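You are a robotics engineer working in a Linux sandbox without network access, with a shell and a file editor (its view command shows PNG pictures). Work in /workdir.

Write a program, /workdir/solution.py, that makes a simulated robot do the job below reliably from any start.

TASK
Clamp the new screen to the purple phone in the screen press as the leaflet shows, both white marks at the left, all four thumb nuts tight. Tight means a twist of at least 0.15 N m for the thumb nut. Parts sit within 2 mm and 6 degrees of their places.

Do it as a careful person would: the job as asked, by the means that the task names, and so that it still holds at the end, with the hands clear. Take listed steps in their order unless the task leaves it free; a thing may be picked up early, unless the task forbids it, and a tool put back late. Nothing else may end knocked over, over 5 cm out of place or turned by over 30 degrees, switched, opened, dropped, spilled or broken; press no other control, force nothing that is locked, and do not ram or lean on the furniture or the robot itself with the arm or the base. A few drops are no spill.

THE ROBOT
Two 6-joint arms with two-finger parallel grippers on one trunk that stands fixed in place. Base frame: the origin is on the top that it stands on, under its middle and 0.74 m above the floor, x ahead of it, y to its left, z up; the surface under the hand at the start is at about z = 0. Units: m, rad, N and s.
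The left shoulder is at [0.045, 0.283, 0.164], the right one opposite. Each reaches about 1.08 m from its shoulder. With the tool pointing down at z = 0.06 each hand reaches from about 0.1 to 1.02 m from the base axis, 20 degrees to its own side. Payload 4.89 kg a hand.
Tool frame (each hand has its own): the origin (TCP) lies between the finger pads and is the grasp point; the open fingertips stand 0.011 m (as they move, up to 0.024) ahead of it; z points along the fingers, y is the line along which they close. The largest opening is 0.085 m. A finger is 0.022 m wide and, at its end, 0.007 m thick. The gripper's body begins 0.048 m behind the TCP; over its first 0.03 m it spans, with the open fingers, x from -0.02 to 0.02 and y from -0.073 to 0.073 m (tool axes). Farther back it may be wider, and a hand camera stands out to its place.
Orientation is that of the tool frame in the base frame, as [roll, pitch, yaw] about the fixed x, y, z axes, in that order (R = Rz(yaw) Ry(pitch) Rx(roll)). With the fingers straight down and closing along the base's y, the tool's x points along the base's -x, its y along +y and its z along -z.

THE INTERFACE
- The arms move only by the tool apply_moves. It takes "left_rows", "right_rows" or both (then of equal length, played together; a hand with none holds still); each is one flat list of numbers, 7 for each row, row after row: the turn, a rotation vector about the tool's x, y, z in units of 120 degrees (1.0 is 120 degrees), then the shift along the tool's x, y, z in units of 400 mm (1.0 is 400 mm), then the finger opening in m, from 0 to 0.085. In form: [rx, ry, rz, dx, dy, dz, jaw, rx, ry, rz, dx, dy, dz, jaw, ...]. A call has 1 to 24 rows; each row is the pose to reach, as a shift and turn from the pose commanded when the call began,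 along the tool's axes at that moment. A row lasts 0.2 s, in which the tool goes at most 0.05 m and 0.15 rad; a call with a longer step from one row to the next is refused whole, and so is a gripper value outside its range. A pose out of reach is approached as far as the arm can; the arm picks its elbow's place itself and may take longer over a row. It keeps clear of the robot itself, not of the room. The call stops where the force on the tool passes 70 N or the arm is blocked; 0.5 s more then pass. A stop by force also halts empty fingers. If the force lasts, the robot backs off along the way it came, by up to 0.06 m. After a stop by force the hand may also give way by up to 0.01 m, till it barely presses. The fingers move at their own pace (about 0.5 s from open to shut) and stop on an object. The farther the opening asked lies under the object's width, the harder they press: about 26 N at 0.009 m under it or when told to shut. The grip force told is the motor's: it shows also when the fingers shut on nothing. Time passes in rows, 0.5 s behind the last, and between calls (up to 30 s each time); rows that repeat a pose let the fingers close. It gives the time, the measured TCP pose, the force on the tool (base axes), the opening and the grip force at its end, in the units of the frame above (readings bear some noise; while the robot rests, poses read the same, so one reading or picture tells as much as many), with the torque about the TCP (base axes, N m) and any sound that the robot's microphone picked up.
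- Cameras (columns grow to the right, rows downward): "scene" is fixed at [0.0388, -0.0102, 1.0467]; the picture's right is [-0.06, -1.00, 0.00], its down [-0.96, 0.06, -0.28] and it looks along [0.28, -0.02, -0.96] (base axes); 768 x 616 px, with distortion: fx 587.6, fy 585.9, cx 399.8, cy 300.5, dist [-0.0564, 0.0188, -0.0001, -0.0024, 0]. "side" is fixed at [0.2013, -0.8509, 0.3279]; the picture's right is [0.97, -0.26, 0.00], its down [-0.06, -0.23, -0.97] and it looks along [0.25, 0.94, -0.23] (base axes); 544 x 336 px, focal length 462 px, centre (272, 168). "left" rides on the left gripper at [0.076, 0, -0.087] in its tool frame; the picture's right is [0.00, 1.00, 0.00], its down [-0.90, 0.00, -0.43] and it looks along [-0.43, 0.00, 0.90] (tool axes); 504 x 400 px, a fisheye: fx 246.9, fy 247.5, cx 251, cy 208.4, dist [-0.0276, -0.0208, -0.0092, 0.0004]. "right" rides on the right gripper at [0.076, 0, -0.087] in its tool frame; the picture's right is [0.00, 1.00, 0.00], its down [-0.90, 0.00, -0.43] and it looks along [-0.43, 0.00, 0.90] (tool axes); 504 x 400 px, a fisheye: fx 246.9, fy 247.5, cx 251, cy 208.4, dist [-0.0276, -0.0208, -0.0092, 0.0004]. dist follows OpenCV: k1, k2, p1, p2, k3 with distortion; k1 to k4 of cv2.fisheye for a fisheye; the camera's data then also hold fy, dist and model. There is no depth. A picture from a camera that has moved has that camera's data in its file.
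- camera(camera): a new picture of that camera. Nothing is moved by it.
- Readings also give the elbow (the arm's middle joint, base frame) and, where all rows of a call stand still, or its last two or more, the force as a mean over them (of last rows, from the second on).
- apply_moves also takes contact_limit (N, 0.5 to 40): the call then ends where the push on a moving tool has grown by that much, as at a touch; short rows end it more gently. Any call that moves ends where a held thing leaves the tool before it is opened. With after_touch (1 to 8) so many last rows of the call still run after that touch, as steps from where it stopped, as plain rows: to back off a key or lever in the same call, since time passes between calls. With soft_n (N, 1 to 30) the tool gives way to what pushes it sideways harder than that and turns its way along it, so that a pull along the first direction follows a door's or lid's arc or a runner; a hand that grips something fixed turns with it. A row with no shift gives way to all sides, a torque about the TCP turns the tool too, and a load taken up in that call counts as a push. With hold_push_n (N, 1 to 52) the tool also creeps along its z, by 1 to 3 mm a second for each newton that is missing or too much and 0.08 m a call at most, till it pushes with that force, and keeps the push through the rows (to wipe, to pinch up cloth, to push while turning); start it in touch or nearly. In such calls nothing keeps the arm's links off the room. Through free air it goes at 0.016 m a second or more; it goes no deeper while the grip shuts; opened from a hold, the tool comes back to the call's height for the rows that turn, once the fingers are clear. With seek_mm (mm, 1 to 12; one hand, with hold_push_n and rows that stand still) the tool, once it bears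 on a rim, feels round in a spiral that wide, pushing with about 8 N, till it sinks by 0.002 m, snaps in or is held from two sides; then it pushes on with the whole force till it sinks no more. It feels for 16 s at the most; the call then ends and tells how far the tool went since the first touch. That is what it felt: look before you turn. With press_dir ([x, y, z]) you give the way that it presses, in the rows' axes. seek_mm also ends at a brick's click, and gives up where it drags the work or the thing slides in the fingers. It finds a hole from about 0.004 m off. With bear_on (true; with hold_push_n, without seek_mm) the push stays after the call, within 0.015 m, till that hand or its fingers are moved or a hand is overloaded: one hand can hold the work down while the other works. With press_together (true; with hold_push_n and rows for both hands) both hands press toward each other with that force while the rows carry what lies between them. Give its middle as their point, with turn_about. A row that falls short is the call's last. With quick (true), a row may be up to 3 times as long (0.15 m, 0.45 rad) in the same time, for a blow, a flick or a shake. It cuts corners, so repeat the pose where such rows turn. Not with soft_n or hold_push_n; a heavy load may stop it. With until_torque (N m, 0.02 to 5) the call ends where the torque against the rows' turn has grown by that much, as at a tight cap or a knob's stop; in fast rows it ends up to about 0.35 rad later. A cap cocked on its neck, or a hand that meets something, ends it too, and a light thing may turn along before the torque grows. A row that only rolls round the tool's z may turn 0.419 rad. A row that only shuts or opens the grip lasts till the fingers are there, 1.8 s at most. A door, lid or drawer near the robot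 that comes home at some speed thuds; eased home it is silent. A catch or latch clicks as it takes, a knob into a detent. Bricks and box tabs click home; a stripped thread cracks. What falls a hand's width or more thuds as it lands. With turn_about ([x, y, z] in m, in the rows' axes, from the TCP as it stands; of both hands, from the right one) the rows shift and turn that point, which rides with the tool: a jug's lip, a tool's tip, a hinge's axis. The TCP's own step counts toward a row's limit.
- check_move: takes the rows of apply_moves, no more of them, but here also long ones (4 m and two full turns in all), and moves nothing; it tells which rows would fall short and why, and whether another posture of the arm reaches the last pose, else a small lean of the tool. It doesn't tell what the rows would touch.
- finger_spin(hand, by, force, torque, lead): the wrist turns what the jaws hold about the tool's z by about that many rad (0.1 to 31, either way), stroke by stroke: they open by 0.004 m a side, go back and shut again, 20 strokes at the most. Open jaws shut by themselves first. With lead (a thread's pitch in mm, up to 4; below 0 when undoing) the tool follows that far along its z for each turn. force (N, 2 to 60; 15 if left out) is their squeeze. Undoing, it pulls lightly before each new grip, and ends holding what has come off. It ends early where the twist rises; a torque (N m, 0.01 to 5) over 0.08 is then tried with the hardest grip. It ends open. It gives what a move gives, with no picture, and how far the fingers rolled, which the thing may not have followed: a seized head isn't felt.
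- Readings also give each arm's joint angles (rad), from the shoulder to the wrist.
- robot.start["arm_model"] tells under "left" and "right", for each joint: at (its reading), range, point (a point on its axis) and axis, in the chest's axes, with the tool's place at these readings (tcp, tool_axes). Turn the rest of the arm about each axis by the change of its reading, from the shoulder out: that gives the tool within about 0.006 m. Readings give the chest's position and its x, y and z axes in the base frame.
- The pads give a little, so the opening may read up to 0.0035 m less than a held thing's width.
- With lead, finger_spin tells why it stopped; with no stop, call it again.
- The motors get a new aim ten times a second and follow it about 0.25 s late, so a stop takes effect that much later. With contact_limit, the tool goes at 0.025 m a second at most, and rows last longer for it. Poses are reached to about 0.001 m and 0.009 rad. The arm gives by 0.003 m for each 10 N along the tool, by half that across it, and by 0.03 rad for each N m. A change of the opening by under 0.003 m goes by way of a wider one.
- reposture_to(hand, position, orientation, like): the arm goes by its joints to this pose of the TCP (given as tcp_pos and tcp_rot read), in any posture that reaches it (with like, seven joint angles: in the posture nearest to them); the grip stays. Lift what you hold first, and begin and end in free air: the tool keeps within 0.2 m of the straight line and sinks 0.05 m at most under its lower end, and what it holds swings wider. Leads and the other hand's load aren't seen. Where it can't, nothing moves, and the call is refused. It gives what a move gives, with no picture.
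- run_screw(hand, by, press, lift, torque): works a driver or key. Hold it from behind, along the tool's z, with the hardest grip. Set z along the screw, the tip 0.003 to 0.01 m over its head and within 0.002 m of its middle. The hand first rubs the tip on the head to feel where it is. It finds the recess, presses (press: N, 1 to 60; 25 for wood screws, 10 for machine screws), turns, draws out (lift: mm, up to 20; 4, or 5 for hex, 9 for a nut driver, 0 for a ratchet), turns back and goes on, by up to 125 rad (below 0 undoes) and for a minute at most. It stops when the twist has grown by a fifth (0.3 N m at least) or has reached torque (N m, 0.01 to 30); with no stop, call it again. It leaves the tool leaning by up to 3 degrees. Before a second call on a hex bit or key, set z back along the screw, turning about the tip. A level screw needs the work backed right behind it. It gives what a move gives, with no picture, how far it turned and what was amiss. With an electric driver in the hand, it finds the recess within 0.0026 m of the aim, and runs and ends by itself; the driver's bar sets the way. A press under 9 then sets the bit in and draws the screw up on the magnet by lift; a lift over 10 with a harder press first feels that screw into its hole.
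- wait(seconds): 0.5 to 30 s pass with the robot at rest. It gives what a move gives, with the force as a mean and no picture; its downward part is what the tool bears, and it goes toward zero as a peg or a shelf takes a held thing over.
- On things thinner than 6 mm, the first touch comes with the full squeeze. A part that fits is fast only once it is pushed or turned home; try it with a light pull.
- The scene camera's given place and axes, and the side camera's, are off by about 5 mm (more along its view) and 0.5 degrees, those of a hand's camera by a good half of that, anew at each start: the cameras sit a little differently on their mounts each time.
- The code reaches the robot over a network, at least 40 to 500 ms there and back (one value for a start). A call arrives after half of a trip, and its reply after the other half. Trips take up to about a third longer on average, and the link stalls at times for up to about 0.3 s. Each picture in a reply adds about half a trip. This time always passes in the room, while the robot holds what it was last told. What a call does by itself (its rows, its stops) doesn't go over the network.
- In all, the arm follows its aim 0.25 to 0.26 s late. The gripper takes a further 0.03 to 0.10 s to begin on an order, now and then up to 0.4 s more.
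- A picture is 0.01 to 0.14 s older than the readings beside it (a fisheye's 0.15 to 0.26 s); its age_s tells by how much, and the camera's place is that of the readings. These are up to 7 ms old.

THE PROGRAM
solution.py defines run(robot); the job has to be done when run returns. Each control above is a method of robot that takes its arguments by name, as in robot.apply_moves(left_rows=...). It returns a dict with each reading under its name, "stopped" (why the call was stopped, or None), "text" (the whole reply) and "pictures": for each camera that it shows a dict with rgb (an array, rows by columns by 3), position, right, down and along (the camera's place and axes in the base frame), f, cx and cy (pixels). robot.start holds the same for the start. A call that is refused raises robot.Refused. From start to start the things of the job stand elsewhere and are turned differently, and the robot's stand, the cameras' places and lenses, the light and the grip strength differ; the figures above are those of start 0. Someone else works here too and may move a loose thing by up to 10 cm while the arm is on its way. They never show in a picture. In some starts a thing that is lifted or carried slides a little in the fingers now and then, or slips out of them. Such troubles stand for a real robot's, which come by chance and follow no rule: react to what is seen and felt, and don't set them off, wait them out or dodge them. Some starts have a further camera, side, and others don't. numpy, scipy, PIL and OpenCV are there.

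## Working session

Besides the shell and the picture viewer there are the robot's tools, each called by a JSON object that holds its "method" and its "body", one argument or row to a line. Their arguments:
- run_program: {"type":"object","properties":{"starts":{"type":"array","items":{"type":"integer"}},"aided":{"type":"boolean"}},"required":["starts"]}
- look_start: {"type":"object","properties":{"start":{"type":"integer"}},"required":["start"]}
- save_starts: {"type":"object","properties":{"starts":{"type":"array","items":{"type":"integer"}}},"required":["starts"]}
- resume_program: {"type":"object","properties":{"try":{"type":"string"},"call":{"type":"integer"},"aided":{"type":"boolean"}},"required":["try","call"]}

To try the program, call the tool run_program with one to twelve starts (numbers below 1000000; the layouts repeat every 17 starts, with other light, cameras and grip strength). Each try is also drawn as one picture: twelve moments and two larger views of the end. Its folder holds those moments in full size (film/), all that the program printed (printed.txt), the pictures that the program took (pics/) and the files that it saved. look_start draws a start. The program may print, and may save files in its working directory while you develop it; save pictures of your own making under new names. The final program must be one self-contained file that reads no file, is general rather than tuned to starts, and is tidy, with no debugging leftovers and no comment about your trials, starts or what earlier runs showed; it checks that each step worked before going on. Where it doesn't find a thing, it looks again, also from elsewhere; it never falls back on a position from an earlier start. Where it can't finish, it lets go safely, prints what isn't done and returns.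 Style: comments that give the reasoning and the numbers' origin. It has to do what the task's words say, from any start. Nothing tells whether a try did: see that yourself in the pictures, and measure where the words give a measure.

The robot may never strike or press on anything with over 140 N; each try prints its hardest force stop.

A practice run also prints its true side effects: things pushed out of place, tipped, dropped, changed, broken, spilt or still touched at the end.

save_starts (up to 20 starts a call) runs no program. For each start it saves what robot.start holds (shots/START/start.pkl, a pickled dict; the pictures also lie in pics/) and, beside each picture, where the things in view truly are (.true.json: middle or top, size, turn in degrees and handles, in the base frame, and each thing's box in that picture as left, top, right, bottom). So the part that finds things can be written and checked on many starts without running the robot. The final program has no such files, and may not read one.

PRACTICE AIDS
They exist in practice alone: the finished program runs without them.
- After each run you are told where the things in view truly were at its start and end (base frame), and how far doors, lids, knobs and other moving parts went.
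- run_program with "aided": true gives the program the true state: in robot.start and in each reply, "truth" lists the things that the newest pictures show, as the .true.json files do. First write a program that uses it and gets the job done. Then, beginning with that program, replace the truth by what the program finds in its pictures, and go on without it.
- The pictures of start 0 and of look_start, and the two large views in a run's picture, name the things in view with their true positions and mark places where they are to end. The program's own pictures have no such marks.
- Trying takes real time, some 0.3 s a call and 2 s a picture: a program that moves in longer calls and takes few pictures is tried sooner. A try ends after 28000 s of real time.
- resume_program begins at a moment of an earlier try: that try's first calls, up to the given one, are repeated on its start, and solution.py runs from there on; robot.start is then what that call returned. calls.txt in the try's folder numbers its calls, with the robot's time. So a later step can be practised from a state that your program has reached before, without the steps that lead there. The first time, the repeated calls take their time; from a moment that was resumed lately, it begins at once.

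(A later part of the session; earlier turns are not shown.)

```bash
cd /workdir; cat src/20_vision.py src/25_bench.py
```

```text
# --------------------------------------------------------------------------------------
# Pictures
# --------------------------------------------------------------------------------------
def ramp(value, low, high):
    return np.clip((value - low) / (high - low), 0, 1)


def corners(*values):
    """Every combination of the values given for each coordinate."""
    return np.array(list(itertools.product(*values)), float)


BALL_SKIN = corners(*[(-1, 0, 1)] * 3)
BALL_SKIN = 1.1 * BALL_SKIN / np.maximum(np.linalg.norm(BALL_SKIN, axis=1, keepdims=True), 1)


def finger_solids(opening):
    """Convex pieces, in the tool frame, that cover the gripper as its own camera sees it."""
    tip, half = tip_reach(opening), opening / 2
    pad = corners((-0.012, 0.012), (half - 0.0015, half + 0.009), (tip + 0.0015, tip - 0.040))
    outer = np.vstack([corners((-0.015, 0.015), (half + 0.002, half + 0.020), [tip - 0.026]),
                       corners((-0.020, 0.020), (half, half + 0.034), [tip - 0.046]),
                       corners((-0.020, 0.020), (0.030, 0.072), [-0.085])])
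    inner = np.vstack([corners((-0.021, 0.021), (half + 0.001, half + 0.016), [tip - 0.040]),
                       corners((-0.021, 0.021), (0.002, 0.025), [-0.080])])
    pieces = [piece * [1, side, 1] for piece in (pad, outer, inner) for side in (1, -1)]
    return pieces + [corners((-0.02, 0.034), (-0.04, 0.04), (-0.064, -0.09))]


class View:
    """A picture with its camera. A hand's camera is placed by the tool's pose and the arm's
    mount, so the view gains from a later calibration of that mount."""

    def __init__(self, picture, arm=None, tool=None):
        self.lens, self.arm, self.tool = picture, arm, tool
        self.rgb = np.asarray(picture['rgb'], np.float32)
        self.smooth = cv2.GaussianBlur(self.rgb, (0, 0), 0.7)
        self.given = Pose(picture['position'], np.array([picture[k] for k in ('right', 'down', 'along')]).T)
        self.hidden = np.zeros(self.rgb.shape[:2], np.uint8)
        if picture.get('model') == 'fisheye':
            # The picture is a disc; its black corners are the dark areas that reach the frame's.
            _, labels = cv2.connectedComponents((self.smooth.max(2) < 14).astype(np.uint8))
            rim = np.isin(labels, [k for k in labels[[0, 0, -1, -1], [0, -1, 0, -1]] if k])
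            rows, columns = np.indices(rim.shape)
            rim &= np.hypot(columns - picture['cx'], rows - picture['cy']) > 0.45 * rim.shape[1]
            self.hidden = cv2.dilate(rim.astype(np.uint8), np.ones((9, 9), np.uint8))
        self.tone = None

    @property
    def pose(self):
        return self.tool @ self.arm.mount if self.arm else self.given

    def pixels(self, local):
        """Pixels of points given in the camera's frame; far outside where out of sight."""
        lens = self.lens
        x, y, z = np.moveaxis(local, -1, 0)
        k = lens.get('dist', np.zeros(5))
        if lens.get('model') == 'fisheye':
            radius = np.hypot(x, y) + 1e-12
            angle = np.arctan2(radius, z)
            bent = angle * np.polyval([k[3], k[2], k[1], k[0], 1], np.minimum(angle, 1.25) ** 2)
            u, v = x * bent / radius, y * bent / radius
        else:
            x, y = x / np.maximum(z, 0.01), y / np.maximum(z, 0.01)
            square = np.minimum(x * x + y * y, 2.5)
            gain = np.polyval([k[4], k[1], k[0], 1], square)
            u = x * gain + np.clip(2 * k[2] * x * y + k[3] * (square + 2 * x * x), -0.1, 0.1)
            v = y * gain + np.clip(k[2] * (square + 2 * y * y) + 2 * k[3] * x * y, -0.1, 0.1)
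        return np.stack([lens['f'] * u + lens['cx'], lens.get('fy', lens['f']) * v + lens['cy']], -1)

    def project(self, points):
        return self.pixels(self.pose.into(points))

    def grain(self, point):
        """Metres that a pixel covers on the bench near this point."""
        spots = self.project(point + 0.001 * np.array([[0, 0, 0], [1, 0, 0], [0, 1, 0]]))
        return 0.001 / np.sqrt(abs(np.linalg.det(spots[1:] - spots[0])) + 1e-9)

    def lowered(self, pose, foot, height):
        """Where a part seen at `pose` is if its underside is really at the height `foot`."""
        eye = self.pose.p - UP * height
        return Pose(eye + (pose.p - eye) * (foot - eye[2]) / (pose.p[2] - eye[2]), pose.R)

    def shows(self, pixels, hidden=None):
        hidden = self.hidden if hidden is None else hidden
        limit = np.array(hidden.shape[::-1]) - 2
        safe = np.clip(pixels, 1, limit)
        spot = np.rint(safe).astype(int)
        return np.all(safe == pixels, -1) & (hidden[spot[..., 1], spot[..., 0]] == 0)

    def masked(self, solids, hidden=None):
        """The mask of hidden pixels with those behind these convex solids added."""
        hidden = (self.hidden if hidden is None else hidden).copy()
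        for solid in solids:
            local = self.pose.into(solid)
            if local[:, 2].max() > 0.02:
                if len(solid) < 20:                 # long edges bend in a fisheye
                    local = np.linspace(local[:, None], local[None], 5).reshape(-1, 3)
                outline = np.clip(self.pixels(local), -4000, 4000).astype(np.int32)
                cv2.fillConvexPoly(hidden, cv2.convexHull(outline), 1)
        return hidden

    def balance(self):
        """Express colours as log ratios (red/green, blue/green, green) against the bench's
        beige, which takes out each camera's exposure and colour cast."""
        log = np.log(self.smooth + 8)
        tone = np.dstack([log[..., 0] - log[..., 1], log[..., 2] - log[..., 1], log[..., 1]])
        below = self.pose.p[:2] if self.arm else (0.3, 0.1)
        span = np.linspace(-0.3, 0.3, 70)
        spots = self.project(corners(np.clip(below[0] + span, 0.05, 0.5), below[1] + span, [0]))
        spots = np.rint(spots[self.shows(spots)]).astype(int)
        sample = tone[spots[:, 1], spots[:, 0]]
        warmth = sample[:, 0] - sample[:, 1]
        sample = sample[(warmth > 0.08) & (warmth < 0.55) & (sample[:, 0] < 0.25)]
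        if len(sample) > 50:
            self.tone = tone - np.median(sample, 0).astype(np.float32)
        return self.tone is not None

    def sample(self, points, hidden=None):
        """Colours at points (rows, columns, 3), and where they are in sight."""
        spots = self.project(points).astype(np.float32)
        seen = self.shows(spots, hidden)
        spots = np.clip(spots, -1, 5000)
        return cv2.remap(self.tone, spots[..., 0], spots[..., 1], cv2.INTER_LINEAR), seen

    def patch(self, frame, x, y, z):
        """Colours in sight on a rectangle given in a frame by its ranges of x and y."""
        tone, seen = self.sample(frame.out(corners(np.linspace(*x, 9), np.linspace(*y, 9), [z]))[None])
        return tone[seen]


def colour_maps(tone):
    """How far each colour is that of a part. Against the bench, (red/green, blue/green) is
    (0.7, 0.1) on a bar, (0.53, -0.39) on the pad, (0.13, -0.9) on a buffer, (-0.29, 0.38) on
    a mat and (-0.06, 0.16) on anything grey, however bright."""
    a, b, light = np.moveaxis(tone, -1, 0)
    blue = ramp(b - a, 0.42, 0.55) * ramp(light, -1.2, -0.9)
    dark = ramp(-light, 0.45, 0.85) * ramp(-a, -0.25, -0.12) * ramp(b, -0.25, -0.1) * (1 - blue)
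    grey = np.maximum(ramp(b - a, 0.07, 0.15) * (1 - blue), dark)
    return {'red': ramp(a, 0.17, 0.33) * ramp(b, -0.22, -0.1), 'blue': blue, 'dark': dark, 'grey': grey,
            'orange': ramp(a, 0.25, 0.4) * ramp(-b, 0.1, 0.22),
            'yellow': ramp(-b, 0.15, 0.35) * ramp(-a, -0.4, -0.28),
            'dull': grey * ramp(-light, 0.05, 0.35)}


# --------------------------------------------------------------------------------------
# Finding parts: their shapes are matched to colour maps of the bench as seen from above
# --------------------------------------------------------------------------------------
def outside(x, y, kind):
    """Distance from a part's outline on the plan, negative within it."""
    length, width, _ = SIZE[kind]
    radius = width / 2 if kind in RINGS + ('bar',) else 0.006
    dx, dy = np.abs(x) - length / 2 + radius, np.abs(y) - width / 2 + radius
    return np.hypot(np.maximum(dx, 0), np.maximum(dy, 0)) + np.minimum(np.maximum(dx, dy), 0) - radius


def pattern(kind, x, y):
    """Regions (colour, weight, where) whose weighted mean colours add up to 1 on the part."""
    if kind == 'mats':
        edge = outside(x, np.abs(y) - MAT_OFFSET, 'mat')
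        return [('blue', 1, (edge < -0.001) & (edge > -0.009)), ('blue', -1, (edge > 0.002) & (edge < 0.012))]
    edge = outside(x, y, kind)
    if kind == 'press':
        nest = np.maximum(np.abs(x) - NEST_OUTER[0], np.abs(y) - NEST_OUTER[1])
        walls = (nest < 0) & (nest > -0.009) & (np.abs(x) > NEST_ARM_END)
        return [('dark', 0.7, walls), ('dark', -0.5, (edge < -0.003) & (nest > 0.005)),
                ('grey', 0.3, (edge < -0.003) & (nest > 0.003)), ('grey', -0.3, (edge > 0.008) & (edge < 0.016))]
    colour = {'pad': 'orange', 'bar': 'red', 'buffer': 'yellow', 'nut': 'dull'}.get(kind, 'grey')
    if kind in RINGS:
        return [(colour, 1, (edge < -0.0005) & (np.hypot(x, y) > 0.004)),
                (colour, -1.5, (edge > 0.005) & (edge < 0.011))]
    return [(colour, 0.5, edge < -0.002), (colour, 0.5, (edge < -0.001) & (edge > -0.007)),
            (colour, -1, (edge > 0.002) & (edge < 0.009))]


def match(view, kind, xs, ys, foot, hidden=None, least=0.5):
    """(score, pose) of the places within the ranges xs, ys where a part that stands at the
    height `foot` fits the view, best first. A half-hidden one scores less."""
    fine = xs[1] - xs[0] < 0.4
    step = 0.004 if kind == 'mats' else 0.001 if fine and kind in RINGS else 0.002
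    half = {'mats': 0.34, 'press': 0.125}.get(kind) or np.hypot(*SIZE[kind][:2]) / 2 + 0.012
    height = {'mats': 0.002, 'press': 0.023}.get(kind) or SIZE[kind][2] * 0.8
    gx, gy = np.arange(xs[0] - half, xs[1] + half, step), np.arange(ys[0] - half, ys[1] + half, step)
    grid = np.stack(np.meshgrid(gx, gy, [foot + height], indexing='ij'), -1)[:, :, 0]
    tone, seen = view.sample(grid, hidden)
    seen = seen.astype(np.float32)
    maps = colour_maps(tone)
    offsets = np.arange(-round(half / step), round(half / step) + 1) * step
    u, v = np.meshgrid(offsets, offsets, indexing='ij')
    yaws = {'mats': np.radians(np.arange(-9, 10, 3)), 'buffer': [0.0], 'nut': [0.0]}.get(
        kind, np.radians(np.arange(0, 180, 5 if fine else 7.5)))
    best, best_yaw = np.zeros_like(seen), np.zeros_like(seen)
    for yaw in yaws:
        score, sight = 0, 1
        for colour, weight, where in pattern(kind, u * np.cos(yaw) + v * np.sin(yaw),
                                             v * np.cos(yaw) - u * np.sin(yaw)):
            kernel = (where / where.sum()).astype(np.float32)
            share, total = [cv2.filter2D(layer, -1, kernel, borderType=cv2.BORDER_CONSTANT)
                            for layer in (seen, maps[colour] * seen)]
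            score = score + weight * total / np.maximum(share, 0.1)
            sight = np.minimum(sight, share)
        score = score * (0.5 + 0.5 * sight) * (sight > 0.3)
        best_yaw[score > best] = yaw
        best = np.maximum(best, score)
    best[(gx < xs[0]) | (gx > xs[1])] = 0
    best[:, (gy < ys[0]) | (gy > ys[1])] = 0
    found = []
    while best.max() > least and len(found) < 12:
        i, j = np.unravel_index(best.argmax(), best.shape)
        pose = Pose.flat(gx[i], gy[j], foot, best_yaw[i, j])
        found.append((float(best[i, j]), pose))
        if kind == 'mats':
            break
        local = pose.into(grid)
        best[outside(local[..., 0], local[..., 1], kind) < 0.4 * SIZE[kind][1]] = 0
    return found


def mark_contrast(view, pose, kind):
    """How much brighter than its surroundings the white mark is, taken at -x, for the pose
    as it is and turned end for end."""
    contrasts = []
    for frame in (pose, pose @ Pose.flat(0, 0, 0, np.pi)):
        top = SIZE[kind][2]
        mark = view.patch(frame, (-0.060, -0.053), (-0.006, 0.006), top)
        beside = view.patch(frame, (-0.049, -0.042), (-0.012, 0.012), top)
        enough = min(len(mark), len(beside)) > 20
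        contrasts.append(np.percentile(mark[:, 2], 70) - np.median(beside[:, 2]) if enough else 0.0)
    return contrasts


def tell_slab(view, pose):
    """Which of the three grey slabs this is, and its pose with any white mark at -x. The
    phone has an orange plug opposite its mark; the screen is black unless it glares."""
    turned = pose @ Pose.flat(0, 0, 0, np.pi)
    plugs = [view.patch(frame, (0.044, 0.055), (-0.007, 0.007), 0.006) for frame in (pose, turned)]
    warmth = [np.percentile(p[:, 0] - p[:, 1], 70) if len(p) > 20 else 0.0 for p in plugs]
    if max(warmth) > 0.2:
        return 'phone', pose if warmth[0] > warmth[1] else turned
    marks = mark_contrast(view, pose, 'screen')
    middle = view.patch(pose, (-0.028, 0.028), (-0.015, 0.015), 0.004)
    flanks = np.vstack([view.patch(frame, (0.039, 0.050), (-0.02, 0.02), 0.004) for frame in (pose, turned)])
    if min(len(middle), len(flanks)) < 20:
        return 'plate', pose
    middle, flanks = np.median(middle[:, 2]), np.median(flanks[:, 2])
    if flanks > -0.6 and flanks - middle > 0.5 and max(marks) < 0.6:
        return 'phone', pose if marks[0] > marks[1] else turned
    if max(marks) > 0.4 or min(middle, flanks) < -0.9:
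        return 'screen', pose if marks[0] > marks[1] else turned
    return 'plate', pose


def label_contrast(view, press):
    """Print on the press's edge at -y less that on its edge at +y: the lettering makes the
    brightness along its line vary where bare metal's doesn't."""
    busy = []
    for side in (-1, 1):
        line = press.out(corners(np.linspace(-0.022, 0.022, 60), side * np.array([0.054, 0.055, 0.056]), [0.014]))
        beside = line + press.R[:, 1] * side * -0.006
        (on, seen), (off, seen_too) = view.sample(line[None]), view.sample(beside[None])
        if (seen & seen_too).mean() < 0.7:
            return 0.0
        busy.append(np.median((off - on)[seen & seen_too][:, 2]))
    return busy[0] - busy[1]


def find_leaflet(views, bench):
    """The leaflet's foot: the pose at which the sheet's lower and side edges best divide pale
    paper from the bench. It stands somewhere behind the mats."""
    slope = np.array([LEAFLET_DEPTH, 0, LEAFLET_TOP]) / np.hypot(LEAFLET_DEPTH, LEAFLET_TOP)
    along = np.outer(np.linspace(-0.19, 0.19, 16), [0, 1, 0])
    rise = np.outer(np.linspace(0.02, 0.12, 5), slope)
    paper = np.vstack([along + 0.014 * slope] + [rise + [0, s * (LEAFLET_HALF - 0.007), 0] for s in (1, -1)])
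    bare = np.vstack([along - [0.010, 0, 0]] + [rise + [0, s * (LEAFLET_HALF + 0.007), 0] for s in (1, -1)])
    best = np.array([bench.p[0] + 0.2, bench.p[1], 0.0])
    for spans, counts in (((0.09, 0.15, 0.35), (19, 31, 15)), ((0.012, 0.016, 0.05), (9, 9, 9))):
        trials = best + corners(*[np.linspace(-s, s, n) for s, n in zip(spans, counts)])
< truncated lines 280-286 >
...[:, :1] + cos * x - sin * y,
                                                    trials[:, 1:2] + sin * x + cos * y, z + 0 * cos], -1))
                pale.append(np.clip(tone[..., 1] - tone[..., 0], -0.05, 0.15) + 0.3 * np.clip(tone[..., 2], -0.4, 0.3))
                seen = seen & shown
            total = total + (np.clip(pale[0] - pale[1], -0.1, 0.2) * seen).sum(1)
            count = count + seen.sum(1)
        score = total / np.maximum(count, 0.7 * np.max(count) + 1)
        best = trials[score.argmax()]
    return Pose.flat(best[0], best[1], 0, best[2]) if score.max() > 0.07 else None


# --------------------------------------------------------------------------------------
# Measuring parts: their edges are fitted to the picture's, to a fraction of a pixel
# --------------------------------------------------------------------------------------
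# Mixes of red, green and blue that rise on leaving a region of that colour. ANY takes a
# change of whatever kind, for surfaces that mirror the light.
DARK, BRIGHT, ANY = (0.33, 0.33, 0.33), (-0.33, -0.33, -0.33), (0, 0, 0)
RED, YELLOW, ORANGE = (-0.8, 0.8, 0), (-0.4, -0.4, 0.8), (-0.7, 0, 0.7)


def side(start, end, count):
    """Points and outward normals along a side of an outline that runs anticlockwise."""
    dx, dy = np.subtract(end, start) / np.linalg.norm(np.subtract(end, start))
    return np.c_[np.linspace(start, end, count), np.tile([dy, -dx], (count, 1))]


def rectangle(length, width, trim, spacing, x=0.0):
    a, b = length / 2, width / 2
    long = side((trim - a, -b), (a - trim, -b), max(2, round(length / spacing / 1.5)))
    short = side((a, trim - b), (a, b - trim), max(2, round(width / spacing)))
    return np.vstack([long, short, -long, -short]) + [x, 0, 0, 0]


def circle(radius, count, x=0.0, span=(0, 2 * np.pi)):
    angles = np.linspace(*span, count, endpoint=False)
    normals = np.c_[np.cos(angles), np.sin(angles)]
    return np.c_[normals * radius + [x, 0], normals]


def edges_of(kind, eye):
    """Rows (x, y, z, normal x, normal y, colour mix) of the edges that show from `eye`, all
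    in the part's frame."""
    def edge(outline, top, mix, foot=None):
        # Where a wall faces the camera, its outline against the background is its foot.
        facing = ((eye[:2] - outline[:, :2]) * outline[:, 2:]).sum(1) > 0
        z = np.where(facing, top if foot is None else foot, top)
        return np.c_[outline[:, :2], z, outline[:, 2:], np.tile(mix, (len(z), 1))]

    if kind in ('press', 'filled press'):
        (xi, yi), (xo, yo), end = NEST_INNER, NEST_OUTER, NEST_ARM_END
        half = [side((xo, 0.002), (xo, yo - 0.004), 11), side((xo - 0.004, yo), (end + 0.003, yo), 8),
                side((end, yo - 0.002), (end, yi + 0.004), 2)]
        if kind == 'press':
            half += [side((xi, yi - 0.008), (xi, 0.002), 8), side((end + 0.003, yi), (xi - 0.007, yi), 4)]
        walls = np.vstack([np.vstack(half) * [sx, sy, sx, sy] for sx in (1, -1) for sy in (1, -1)])
        base = edge(rectangle(0.176, 0.124, 0.012, 0.007), 0.0133, ANY, 0)
        # The walls' upper edges are bevelled by 2 mm.
        return np.vstack([edge(walls, NEST_TOP - 0.002, DARK, 0.014), base[base[:, 2] > 0]])
    length, width, top = SIZE[kind]
    if kind == 'phone':                             # battery, mark and plug are flat prints
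        return np.vstack([edge(rectangle(0.0716, 0.0415, 0.003, 0.003, 0.002), top, DARK),
                          edge(rectangle(0.005, 0.018, 0.002, 0.004, -0.056), top, BRIGHT),
                          edge(rectangle(0.012, 0.018, 0.003, 0.004, 0.0495), top, ORANGE)])
    if kind in SLABS:
        rim = edge(rectangle(length, width, 0.008, 0.0035), top - 0.0003, ORANGE if kind == 'pad' else ANY, 0.0003)
        mark = edge(rectangle(0.0045, 0.018, 0.002, 0.003, -0.0572), top, BRIGHT)
        return np.vstack([rim, mark]) if kind == 'screen' else rim
    if kind == 'bar':
        flank, cap = side((-0.036, -0.009), (0.036, -0.009), 16), circle(0.010, 14, 0.046, (-1.6, 1.85))
        return edge(np.vstack([flank, cap, -flank, -cap]), top, RED, 0)
    if kind == 'buffer':
        return np.vstack([edge(circle(0.009, 32), top, YELLOW, 0), edge(circle(0.009, 32), top, YELLOW)])
    return np.vstack([edge(circle(0.0123, 48), top - 0.0005, DARK, 0.0005), edge(circle(0.0033, 16), top, DARK)])


def edge_offsets(view, local, rows, hidden, reach):
    """For edge rows of a part at `local` (its pose in the camera's frame): their pixels, their
    outward directions, how far outward the picture's edges lie (NaN: none), and which show."""
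    points, normals = rows[:, :3], np.c_[rows[:, 3:5], np.zeros(len(rows))]
    spots, ahead, beyond = [view.pixels(local.out(points + 0.001 * d)) for d in (0, np.cross(UP, normals), normals)]
    across = (ahead - spots)[:, ::-1] * [1, -1]
    across *= (np.sign(((beyond - spots) * across).sum(1)) / (np.linalg.norm(across, axis=1) + 1e-9))[:, None]
    steps = np.arange(-reach - 1, reach + 1.01, 0.25)
    line = spots[:, None] + steps[:, None] * across[:, None]
    profile = np.stack([map_coordinates(view.smooth[..., c], (line[..., 1], line[..., 0]), order=1, mode='nearest')
                        for c in range(3)], -1)
    change, steps, line = profile[:, 6:] - profile[:, :-6], steps[3:-3], line[:, 3:-3]
    mix = rows[:, None, 5:]
    strength = np.where(mix.any(-1), (change * mix).sum(-1), np.linalg.norm(change, axis=-1) * 0.58)
    # Only peaks count, and of two the nearer unless the other is much stronger.
    peaks = np.zeros_like(strength)
    middle = strength[:, 1:-1]
    peaks[:, 1:-1] = middle * ((middle >= strength[:, :-2]) & (middle > strength[:, 2:]))
    peaks *= view.shows(line, hidden)
    k = np.clip((peaks * np.exp(-0.8 * (steps / reach) ** 2)).argmax(1), 1, len(steps) - 2)
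    n = np.arange(len(k))
    before, at, after = strength[n, k - 1], peaks[n, k], strength[n, k + 1]
    offsets = steps[k] + 0.125 * (before - after) / np.minimum(before - 2 * at + after, -1e-6)
    shown = view.shows(spots, hidden)
    return spots, across, np.where(shown & (at > 5), offsets, np.nan), shown


def fit_edges(kind, views, place, spread, masks=None, reaches=(8, 5, 3, 2, 2)):
    """Robust least squares for numbers x with the prior 0 +- spread, where place(view, x) is
    the part's pose in that view's camera frame. Gives x, the share of the edges in sight that
    agree within a pixel, and the uncertainty of x."""
    spread = np.asarray(spread, float)
    x = np.zeros(len(spread))
    for reach in reaches:
        slopes, misses, in_sight = [], [], 0
        for view, hidden in zip(views, masks or [None] * len(views)):
            local = place(view, x)
            rows = edges_of(kind, local.inverse().p)
            spots, across, offsets, shown = edge_offsets(view, local, rows, hidden, reach)
            moves = [((view.pixels(place(view, x + d).out(rows[:, :3])) - spots) * across).sum(1) / 1e-5
                     for d in 1e-5 * np.eye(len(x))]
            found = np.isfinite(offsets)
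            slopes.append(np.array(moves).T[found])
            misses.append(offsets[found])
            in_sight += shown.sum()
        slopes, misses = np.vstack(slopes), np.concatenate(misses)
        if len(misses) < 8:
            return x, 0.0, spread
        change = np.zeros(len(x))
        for scale in np.geomspace(reach, max(0.5, reach / 5), 6):
            weights = 1 / (1 + ((misses - slopes @ change) / scale) ** 2) ** 2
            normal = (slopes.T * weights) @ slopes + np.diag(spread ** -2)
            change = np.linalg.solve(normal, (slopes.T * weights) @ misses - x / spread ** 2)
        x = x + change
    return x, (np.abs(misses - slopes @ change) < 1).sum() / in_sight, np.sqrt(np.diag(np.linalg.inv(normal)))


LYING = (0.01, 0.01, 1e-5, 1e-5, 1e-5, 0.2)         # free to shift and turn on the plan only


def measure(view, kind, guess, spread=LYING, hidden=None, reaches=(8, 5, 3, 2, 2)):
    """A part's pose near a guess, the share of its edges that agree, and its uncertainty."""
    if kind in RINGS:                               # a ring's turn about its axis means nothing
        spread = tuple(spread[:5]) + (1e-5,)
    start = view.pose.inverse() @ guess
    x, share, doubt = fit_edges(kind, [view], lambda _, x: start.nudged(x), spread, [hidden], reaches)
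    return guess.nudged(x), share, doubt


def calibrate(arm, views, press, kind):
    """Correct the mount of an arm's camera, which is off by some 3 mm and 0.3 degrees, so that
    views from different sides agree on the press. Gives the press's pose and the edges' share."""
    def place(view, x):
        return (view.tool @ arm.mount.nudged(x[6:])).inverse() @ press.nudged(x[:6])

    x, share, _ = fit_edges(kind, views, place, LYING + (0.004,) * 3 + (0.008,) * 3,
                            reaches=(14, 10, 6, 4, 3, 2, 2))
    if share > 0.5:
        arm.mount = arm.mount.nudged(x[6:])
    return press.nudged(x[:6]), share


# --------------------------------------------------------------------------------------
# What is known of the bench
# --------------------------------------------------------------------------------------
class Trouble(Exception):
    """A step didn't work; the message says what was seen or felt."""


class Box:
    """A block given by its ranges of x, y and z in a frame."""

    def __init__(self, frame, xs, ys, zs):
        self.corners = frame.out(corners(xs, ys, zs))
        self.middle = Pose(self.corners.mean(0), frame.R)
        self.half = np.ptp([xs, ys, zs], axis=1) / 2
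        self.top = self.corners[:, 2].max()

    @staticmethod
    def standing(frame, size):
        return Box(frame, (-size[0] / 2, size[0] / 2), (-size[1] / 2, size[1] / 2), (0, size[2]))

    def distance(self, points):
        over = np.abs(self.middle.into(points)) - self.half
        return np.linalg.norm(np.maximum(over, 0), axis=-1) + np.minimum(over.max(-1), 0)


class Part:
    def __init__(self, kind, pose, score=0.0, grain=np.inf):
        self.kind, self.pose, self.score = kind, pose, score
        self.grain = grain                          # metres a pixel in the view that showed it

    @property
    def box(self):
        return Box.standing(self.pose, SIZE[self.kind])


class Bench:
    def __init__(self, frame, leaflet):
        self.frame = frame
        self.furniture = [Box(frame, xs, ys, (0, height)) for xs, ys, height in FURNITURE.values()]
        # An unseen leaflet is given all the room behind the mats that it might take.
        half = LEAFLET_HALF if leaflet else 0.31
        sheet = (leaflet or frame.moved([0.18, 0, 0])) @ Pose([0, 0, 0], turn([0, np.arctan2(LEAFLET_DEPTH, LEAFLET_TOP), 0]))
        self.furniture.append(Box(sheet, (0, 0.12), (-half, half), (0, np.hypot(LEAFLET_DEPTH, LEAFLET_TOP))))
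        self.mats = [Box.standing(frame.moved([0, y, 0]), SIZE['mat']) for y in (-MAT_OFFSET, MAT_OFFSET)]
        self.mats += [Box.standing(frame.moved([x, y, 0]), RISER)
                      for x in (-RISER_OFFSET, RISER_OFFSET) for y in (-MAT_OFFSET, MAT_OFFSET)]
        self.press = None
        self.loose = []                             # parts, in the base frame
        self.fitted = []                            # parts, in the press's frame

    def missing(self, kind):
        return COUNT[kind] - sum(part.kind == kind for part in self.fitted)

    def press_boxes(self):
        if self.press is None:
            return []
        (xo, yo), press = NEST_OUTER, self.press
        return ([Box.standing(press, SIZE['press'])]
                + [Box(press, (s * NEST_ARM_END, s * xo), (-yo, yo), (0, NEST_TOP)) for s in (1, -1)]
                + [Box.standing(press @ Pose.flat(x, y), (0.006, 0.006, STUD_TOP)) for x, y in STUDS]
                + [Part(part.kind, press @ part.pose).box for part in self.fitted])

    def low_things(self, but=None):
        return self.mats + self.press_boxes() + [part.box for part in self.loose if part is not but]

    def ground(self, point):
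        """The height that a small part would lie on at this place."""
        under = [box.top for box in self.mats + self.press_boxes() if box.half[:2].min() > 0.02
                 and box.distance(np.r_[point[:2], box.middle.p[2]]) < 0]
        return max(under, default=0.0)

    def region(self, centre=None, radius=np.inf):
        """Ranges of x and y: the worktop, or its share round a centre."""
        middle = self.frame.p if centre is None else centre
        return [(max(low + origin, at - radius), min(high + origin, at + radius))
                for (low, high), origin, at in zip(WORKTOP, self.frame.p, middle)]

    def clutter_mask(self, view):
        return view.masked([box.corners for box in self.furniture[2:] if box.distance(view.pose.p) > 0.05])

    def spot_press(self, view, centre=None, radius=np.inf, hidden=None):
        """(score, pose) of the press in this view, either way round, or None."""
        found = match(view, 'press', *self.region(centre, radius), 0.0, hidden, least=0.4)
        return found[0] if found else None

    def notice(self, view, centre=None, radius=np.inf):
        """Bring the list of loose parts up to date with a view. Where it shows the bench at
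        least about as finely as earlier views did, its word counts."""
        xs, ys = self.region(centre, radius)
        if not view.balance() or xs[0] >= xs[1] or ys[0] >= ys[1]:
            return
        hidden = self.clutter_mask(view)
        # The nest's black corners would pass for nuts, and fitted parts for loose ones.
        without_press = view.masked([box.corners for box in self.press_boxes()[1:]], hidden)
        grey = any(self.missing(kind) for kind in ('phone', 'screen', 'plate'))
        seen = []
        for kind in ['plate'] * grey + [kind for kind in ('pad', 'bar') + RINGS if self.missing(kind)]:
            for score, pose in match(view, kind, xs, ys, RISER[2] * (kind in SLABS), without_press):
                pose = view.lowered(pose, self.ground(pose.p), SIZE[kind][2])
                name, pose = tell_slab(view, pose) if kind == 'plate' else (kind, pose)
                covered = any(other.box.distance(pose.p + UP * 0.001) < 0 for other in seen if other.kind in SLABS)
                if self.missing(name) and not covered:
                    seen.append(Part(name, pose, score, view.grain(pose.p)))
        for part in list(self.loose):
            x, y, _ = part.pose.p
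            in_sight = view.shows(view.project(part.box.corners), without_press).mean() > 0.8
            renewed = any(new.pose.apart(part.pose) < 0.02 for new in seen)
            if (xs[0] < x < xs[1] and ys[0] < y < ys[1] and (in_sight or renewed)
                    and view.grain(part.pose.p) < max(1.3 * part.grain, 0.0013)):
                self.loose.remove(part)
        self.loose += [new for new in seen if all(new.pose.apart(old.pose) > 0.02 for old in self.loose)]
```

```bash
cd /workdir; cat src/30_motion.py src/35_grips.py
```

```text
# --------------------------------------------------------------------------------------
# Moving one arm
# --------------------------------------------------------------------------------------
OPEN = 0.085
CAMERA_AXIS = np.array([-0.43, 0.0, 0.9028])
CAMERA_MOUNT = Pose([0.0762, 0, -0.0867], np.array([[0, 1, 0], np.cross(CAMERA_AXIS, [0, 1, 0]), CAMERA_AXIS]).T)


class Arm:
    def __init__(self, robot, side):
        self.robot, self.side, self.link = robot, side, Linkage(side)
        self.mount, self.calibrated = CAMERA_MOUNT, False
        self.opening = OPEN                         # as last ordered
        self.load = None                            # the held part, in the tool frame
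        self.read(robot.start)

    def read(self, reply):
        position, angles, force, self.gap = [
            reply[f'{self.side}_{name}'] for name in ('tcp_pos', 'tcp_rot', 'wrist_force', 'finger_gap')]
        self.tool = Pose(position, Rotation.from_euler('xyz', angles).as_matrix())
        self.force = np.array(force)
        return reply

    @property
    def config(self):
        return self.link.config(self.tool)

    def play(self, poses, **options):
        """One row for each pose. Rows count from the measured pose, so each call also takes out
        what the joints' friction left over from the last one. Tells why it stopped, if it did."""
        rows = []
        for pose in poses:
            step = self.tool.inverse() @ pose
            rows += [*turn_of(step.R) / np.radians(120), *step.p / 0.4, self.opening]
        rows = {self.side + '_rows': [float(value) for value in rows]}
        stopped = self.read(self.robot.apply_moves(**rows, **options))['stopped']
        if self.load and self.gap < 0.6 * SIZE[self.load.kind][1]:
            raise Trouble(f'the {self.load.kind} slipped out of the fingers')
        return stopped

    def slide(self, goal, stride=0.02, **options):
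        """A short way in a straight line."""
        shift, spin = goal.p - self.tool.p, turn_of(self.tool.R.T @ goal.R)
        count = int(min(24, max(np.linalg.norm(shift) / stride, np.linalg.norm(spin) / 0.1) + 1))
        return self.play([Pose(self.tool.p + shift * s, self.tool.R @ turn(spin * s))
                          for s in np.arange(1, count + 1) / count], **options)

    def settle(self, goal, within=0.0005):
        """The joints stick, leaving up to 6 mm after a move; a few corrections leave 0.5 mm."""
        for gain in (1.0, 0.8, 0.7, 0.6):
            miss = self.tool.inverse() @ goal
            if np.linalg.norm(miss.p) < within and np.abs(turn_of(miss.R)).max() < 0.008:
                break
            self.slide(self.towards(goal, gain))

    def towards(self, goal, gain=1.0):
        """The aim for a correction. The wrist's joints move in jumps of 0.009 rad, so asking
        for less than half of that would only make them hunt."""
        miss = self.tool.inverse() @ goal
        spin = turn_of(miss.R)
        return self.tool.nudged(gain * np.r_[miss.p, spin * (np.abs(spin) > 0.006)])

    def set_jaws(self, opening):
        self.opening = opening
        self.play([self.tool] * 2)

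    def rest(self):
        """Half a second at rest, which outlasts a picture's age. Gives the mean force."""
        self.read(self.robot.wait(seconds=0.5))
        return self.force


# --------------------------------------------------------------------------------------
# Keeping clear of the room, the trunk and the other arm
# --------------------------------------------------------------------------------------
TRAVEL = 0.115                  # TCP height at which fingers and load clear the finished press
FLOOR = 0.074                   # nothing of the hand or its load dips under this on the way
# The robot refuses poses whose balls come nearer than about this to its own links, its
# other arm and its trunk. The last margin covers the furniture's uncertain place.
OWN_GAP, ARM_GAP, TRUNK_GAP, ROOM_GAP = 0.040, 0.045, 0.012, 0.008
STRIDES = np.array([0.5, 1.0, 1.0, 0.2, 0.2, 0.06])  # what a change of configuration costs


def upright(roll):
    """Waypoints: configurations with the fingers down, to pass through or to wait in."""
    return corners(np.arange(-1.75, 2.0, 0.35), (0.16, 0.26, 0.38, 0.52), (0.22, 0.34, 0.48, 0.64),
                   [0], [np.pi / 2], [roll])


def carried(opening, load=None):
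    """Balls round the hand and what it holds, in the tool frame."""
    if load is None:
        return hand_balls(opening)
    length, width, height = SIZE[load.kind]
    spots = load.pose.out(corners(np.linspace(-0.5, 0.5, 5) * (length - 0.008),
                                  np.array([-0.5, 0.5]) * (width - 0.008), [height / 2]))
    return np.vstack([hand_balls(opening), np.c_[spots, np.full(len(spots), 0.007)]])


class Planner:
    def __init__(self, bench, arms):
        self.bench, self.arms = bench, arms

    def other(self, arm):
        return self.arms[arm is self.arms[0]]

    @staticmethod
    def hand(arm):
        return carried(arm.gap if arm.load else arm.opening, arm.load)

    def body(self, arm):
        centres, radii = arm.link.balls(arm.config, self.hand(arm))
        return centres[0], radii

    def slack(self, arm, configs, hand, both=False):
        """Per configuration, the room left beyond the margins. Unless `both`, the other arm
        is taken to be out of the way, but for its foot."""
        configs = np.atleast_2d(configs)
        allowed = np.isfinite(configs).all(1)
        configs = np.nan_to_num(configs)
        centres, radii = arm.link.balls(configs, hand)
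        others, other_radii = self.body(self.other(arm))
        count = None if both else Linkage.FOOT
        moving, outer, inner = slice(Linkage.FOOT, None), slice(Linkage.OUTER, None), slice(Linkage.INNER)
        links = slice(Linkage.INNER, -len(hand))
        gaps = [ball_gap(centres[:, outer], radii[outer], centres[:, inner], radii[inner]) - OWN_GAP,
                ball_gap(centres, radii, others[:count], other_radii[:count]) - ARM_GAP,
                ball_gap(centres, radii, TRUNK[:, :3], TRUNK[:, 3]) - TRUNK_GAP,
                (centres[:, links, 2] - radii[links]).min(1) - FLOOR]
        gaps += [(box.distance(centres[:, moving]) - radii[moving]).min(1) - ROOM_GAP for box in self.bench.furniture]
        return np.where(allowed & arm.link.in_range(configs), np.min(gaps, 0), -1.0)

    def cost(self, arm, poses, hand, low=()):
        """How awkward it is to work at these tool poses, the first of them among the `low`
        things; infinite if it can't be done. The weights make a close shave by 5 mm count as
        much as a lean of a radian or a long way round."""
        configs = np.array([arm.link.config(pose) for pose in poses])
        slack = self.slack(arm, configs, hand).min()
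        if slack < 0:
            return np.inf
        balls = poses[0].out(hand[:, :3])
        gap = min([(box.distance(balls) - hand[:, 3]).min() for box in low], default=1.0)
        across = (poses[0].p * arm.link.mirror)[1]              # into the other arm's half
        return (30 * max(0.025 - slack, 0) + 200 * max(0.004 - gap, 0) + np.arccos(min(-poses[0].R[2, 2], 1))
                + 3 * max(across - 0.12, 0) + 0.4 * np.linalg.norm((configs[-1] - arm.config) * STRIDES))

    @staticmethod
    def line(arm, start, end):
        """Configurations along a straight line, a row apart: 0.04 m and 0.13 rad at most."""
        count = 1
        while True:
            configs = np.linspace(start, end, count + 1)
            places, axes = arm.link.frames(configs)[-2:]
            turns = np.arccos(np.clip(((axes[1:] * axes[:-1]).sum((1, 2)) - 1) / 2, -1, 1))
            excess = max(np.linalg.norm(np.diff(places, axis=0), axis=1).max() / 0.04, turns.max() / 0.13)
            if excess <= 1:
                return configs
            count = int(count * excess) + 1

    def passable(self, arm, start, end, hand, both):
        configs = self.line(arm, start, end)
        configs = np.linspace(start, end, 2 * len(configs) - 1)
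        slack = self.slack(arm, configs, hand, both)
        places, axes = arm.link.frames(configs)[-2:]
        lowest = (places[:, 2:] + axes[:, 2] @ hand[:, :3].T - hand[:, 3]).min(1)
        # On its way the hand strays by some 8 mm, but a tight start or goal must be left or reached.
        return (slack.min() > min(0.012, slack[0], slack[-1]) - 0.002
                and lowest.min() > min(FLOOR, lowest[0] - 0.002))

    def route(self, arm, goal, both):
        """Configurations to pass on the way to the configuration `goal`, or None. The shortest
        way in hops between waypoints is checked, a blocked hop struck out, and so on."""
        start, hand = arm.config, self.hand(arm)
        if self.slack(arm, goal, hand, both)[0] < 0:
            return None
        if self.passable(arm, start, goal, hand, both):
            return [start, goal]
        near = corners((-0.2, 0, 0.2), (-0.07, 0, 0.07), (0, 0.08), [0], [0], [0])
        nodes = np.vstack([start + near, goal + near, upright(start[5]), upright(goal[5])])
        nodes = np.vstack([start, goal, nodes[self.slack(arm, nodes, hand, both) > 0.015]])
        lengths = np.linalg.norm((nodes[:, None] - nodes) * STRIDES, axis=-1)
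        lengths += 3 * lengths ** 2 + 0.04
        verdicts = {(0, 1): False}

        def clear(i, j):
            if (i, j) not in verdicts:
                verdicts[i, j] = self.passable(arm, nodes[i], nodes[j], hand, both)
            return verdicts[i, j]

        for _ in range(120):
            total, before = dijkstra(lengths, indices=0, return_predecessors=True)
            if np.isinf(total[1]):
                break
            path = [1]
            while path[0]:
                path.insert(0, before[path[0]])
            blocked = next((hop for hop in zip(path, path[1:]) if not clear(*hop)), None)
            if blocked is None:
                short = [0]
                while short[-1] != 1:
                    short.append(next(j for j in path[::-1] if j != short[-1] and clear(short[-1], j)))
                return nodes[short]
            lengths[blocked] = 0
        return None

    def follow(self, arm, route):
        """Leg by leg, so that the motors' lag cuts no corner."""
        for end in route[1:]:
            while True:
                configs = self.line(arm, arm.config, end)[1:]
                poses = [arm.link.pose(config) for config in configs[:22]]     # under half a turn a call
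                stopped = arm.play(poses)
                if stopped or np.linalg.norm(arm.tool.p - poses[-1].p) > 0.02:
                    raise Trouble(f'the {arm.side} arm fell short on its way ({stopped or "out of reach"})')
                if len(configs) <= 22:
                    break

    def refuges(self, arm, centres, radii):
        """Up to four waypoints well away from these balls, best first; none if the arm is so
        already. Its shoulder can't get far, so there a small gap has to do."""
        hand = self.hand(arm)
        spots = upright(arm.config[5])
        spots = np.vstack([arm.config, spots[self.slack(arm, spots, hand) > 0.02]])
        own, own_radii = arm.link.balls(spots, hand)
        inner, outer = slice(Linkage.FOOT, Linkage.INNER), slice(Linkage.INNER, None)
        near, far = np.array([[ball_gap(balls[None, some], own_radii[some], centres, radii)[0]
                               for some in (inner, outer)] for balls in own]).T
        if near[0] > 0.065 and far[0] > 0.09:
            return []
        merit = (np.minimum(far, 0.22) + 8 * np.minimum(np.minimum(near, far), 0.07)
                 - 0.12 * np.linalg.norm((spots - spots[0]) * STRIDES, axis=1))
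        return [spots[k] for k in np.argsort(-merit)[:4] if merit[k] > merit[0] + 0.01]

    def stand_aside(self, arm, centres, radii):
        """Take an arm away from these balls. False if all ways are blocked."""
        spots = self.refuges(arm, centres, radii)
        for spot in spots:
            route = self.route(arm, spot, True)
            if route is not None:
                self.follow(arm, route)
                return True
        return not spots

    def swept(self, arm, route, then=()):
        """The balls of an arm all along a route and at some further tool poses."""
        configs = [np.linspace(a, b, 4)[1:] for a, b in zip(route, route[1:])] + [arm.link.config(p) for p in then]
        centres, radii = arm.link.balls(np.vstack(configs), self.hand(arm))
        return centres.reshape(-1, 3), np.tile(radii, len(centres))

    def travel(self, arm, pose, then=()):
        """Take an arm to a tool pose, after clearing the other from its way and from the
        poses that it will work at `then`."""
        goal, other = arm.link.config(pose), self.other(arm)
        route = self.route(arm, goal, False)
        if route is not None:
            needed = self.swept(arm, route, then)
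            if not self.stand_aside(other, *needed):        # then this arm has to give way first
                self.stand_aside(arm, *self.swept(other, [other.config, self.refuges(other, *needed)[0]]))
                self.stand_aside(other, *needed)
            route = self.route(arm, goal, True)
        if route is None:
            raise Trouble(f'no clear way for the {arm.side} arm')
        self.follow(arm, route)


# --------------------------------------------------------------------------------------
# Choosing grips
# --------------------------------------------------------------------------------------
# Height of the shut fingertips over a part's underside: low enough to hold it well, high
# enough to clear what it is set on. The 2 mm screen is safe only with the tips a bit below it.
TIP_HEIGHT = {'phone': 0.0015, 'screen': -0.001, 'pad': 0.0, 'plate': 0.0015,
              'bar': 0.0025, 'buffer': 0.0025, 'nut': 0.003}
LEANS = (0.0, 0.3, -0.3, 0.55, -0.55, 0.8, -0.8)
HALF_TURN = Pose.flat(0, 0, 0, np.pi)


def opening_for(kind):
    """Wide enough to go over a part with 7 mm to spare on each side."""
    return SIZE[kind][1] + 0.014


def holds(kind, lean):
    """Tool poses, in a part's frame, that grip it across its width. A leaning finger holds by
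    its lower corner. A bar is light enough to be taken off its middle."""
    headings = np.arange(16) * np.pi / 8 if kind in RINGS else (0, np.pi)
    corner = [-0.007 * np.sign(lean), 0, tip_reach(SIZE[kind][1])]
    height = TIP_HEIGHT[kind] + 0.004 * abs(np.sin(lean))
    for heading, x in itertools.product(headings, (0, 0.025, -0.025) if kind == 'bar' else [0]):
        axes = tool_axes(heading, lean)
        yield Pose([x, 0, height] - axes @ corner, axes)


def alike(kind, pose):
    """The poses in which a part is as good as in this one."""
    count = 12 if kind in RINGS else 1 if kind in ('phone', 'screen') else 2
    return [pose @ Pose.flat(0, 0, 0, 2 * np.pi * k / count) for k in range(count)]


def way_up(pose, direction):
    """Poses from this one along a direction up to the travelling height."""
    length = max(TRAVEL - pose.p[2], 0.02) / direction[2]
    return [pose.moved(direction * length * share) for share in (0, 0.3, 0.65, 1)]


def way_out(grip):
    return way_up(grip, -grip.R[:, 2])


class Chooser:
    """Picks the arm and the tool poses that leave the most room."""

    def __init__(self, bench, planner):
        self.bench, self.planner = bench, planner
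        self.failed = []                            # (arm, tool pose) of grips that didn't work

    def above(self, foot, but=None):
        """The low things that fingers could meet beside a part standing at this height."""
        return [box for box in self.bench.low_things(but) if box.top > foot + 0.0025]

    def pick_cost(self, arm, part, hold, low):
        grip = part.pose @ hold
        tried = sum(other is arm and pose.apart(grip) < 0.02 and np.linalg.norm(turn_of(pose.R.T @ grip.R)) < 0.5
                    for other, pose in self.failed)
        return (self.planner.cost(arm, way_out(grip), carried(opening_for(part.kind)), low)
                + 20 * abs(hold.p[0]) * (part.kind == 'bar') + tried)

    def placing(self, arm, load, seats):
        """(cost, seat) of the best of these places for a held part."""
        hand, options = carried(opening_for(load.kind)), [(np.inf, None)]
        for seat in seats:
            low = self.above(seat.p[2])
            for pose in alike(load.kind, seat):
                options.append((self.planner.cost(arm, way_up(pose @ load.pose.inverse(), UP), hand, low), pose))
        return min(options, key=lambda option: option[0])

    def picking(self, part, seats, arms, leans=LEANS):
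        """(cost, arm, hold, direct) for a part. It isn't direct where that hold can't reach any
        seat, so that the part has to be set down on the way and taken anew."""
        best = (np.inf, None, None, False)
        low = self.above(part.pose.p[2], part)
        for lean, arm in itertools.product(leans, arms):
            if abs(lean) > best[0]:
                break
            options = sorted(((self.pick_cost(arm, part, hold, low), hold) for hold in holds(part.kind, lean)),
                             key=lambda option: option[0])
            for cost, hold in options[:1 if part.kind in RINGS else None]:
                if cost < best[0]:
                    spinnable = part.kind != 'nut' or lean == 0
                    onward = self.placing(arm, Part(part.kind, hold.inverse()), seats)[0] if spinnable else np.inf
                    total = cost + min(onward, 3)
                    if total < best[0]:
                        best = (total, arm, hold, onward < 3)
        return best

    def resting_place(self, arm, seats):
        """A bare spot where the arm can set its load down and from which some arm can take it
        upright to a seat."""
        kind, here = arm.load.kind, arm.tool @ arm.load.pose
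        things = self.bench.low_things() + self.bench.furniture
        xs, ys = self.bench.region()
        spots = corners(np.arange(xs[0] + 0.12, xs[1], 0.025), np.arange(*ys, 0.025), [0])
        room = np.min([box.distance(spots) for box in things], 0) - SIZE[kind][0] / 2
        spots = spots[room > 0.025]
        order = np.linalg.norm(spots - self.bench.press.p, axis=1) + 0.5 * np.linalg.norm(spots - here.p, axis=1)
        best = (np.inf, None)
        for spot in spots[np.argsort(order)[:150:3]]:
            cost, pose = self.placing(arm, arm.load, [Pose.flat(*spot, here.yaw + k) for k in
                                                     ([0] if kind in RINGS else (0, np.pi / 2, np.pi))])
            if cost < best[0]:
                onward, _, _, direct = self.picking(Part(kind, pose), seats, self.planner.arms, [0.0])
                if direct and cost + onward < best[0]:
                    best = (cost + onward, pose)
            if best[0] < 1.5 + np.arccos(min(-arm.tool.R[2, 2], 1)):
                break
        return best[1]

    def viewpoints(self, point, distance, arms):
        """(cost, arm, tool pose) with the point that far along the tool's axis, best first."""
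        options = []
        for arm, heading, lean in itertools.product(arms, np.arange(8) * np.pi / 4, (0.0, 0.35, -0.35, 0.7)):
            axes = tool_axes(heading, lean)
            pose = Pose(point - axes[:, 2] * distance / np.cos(lean), axes)
            options.append((self.planner.cost(arm, [pose], carried(OPEN)), arm, pose))
        return sorted((option for option in options if np.isfinite(option[0])), key=lambda option: option[0])
```

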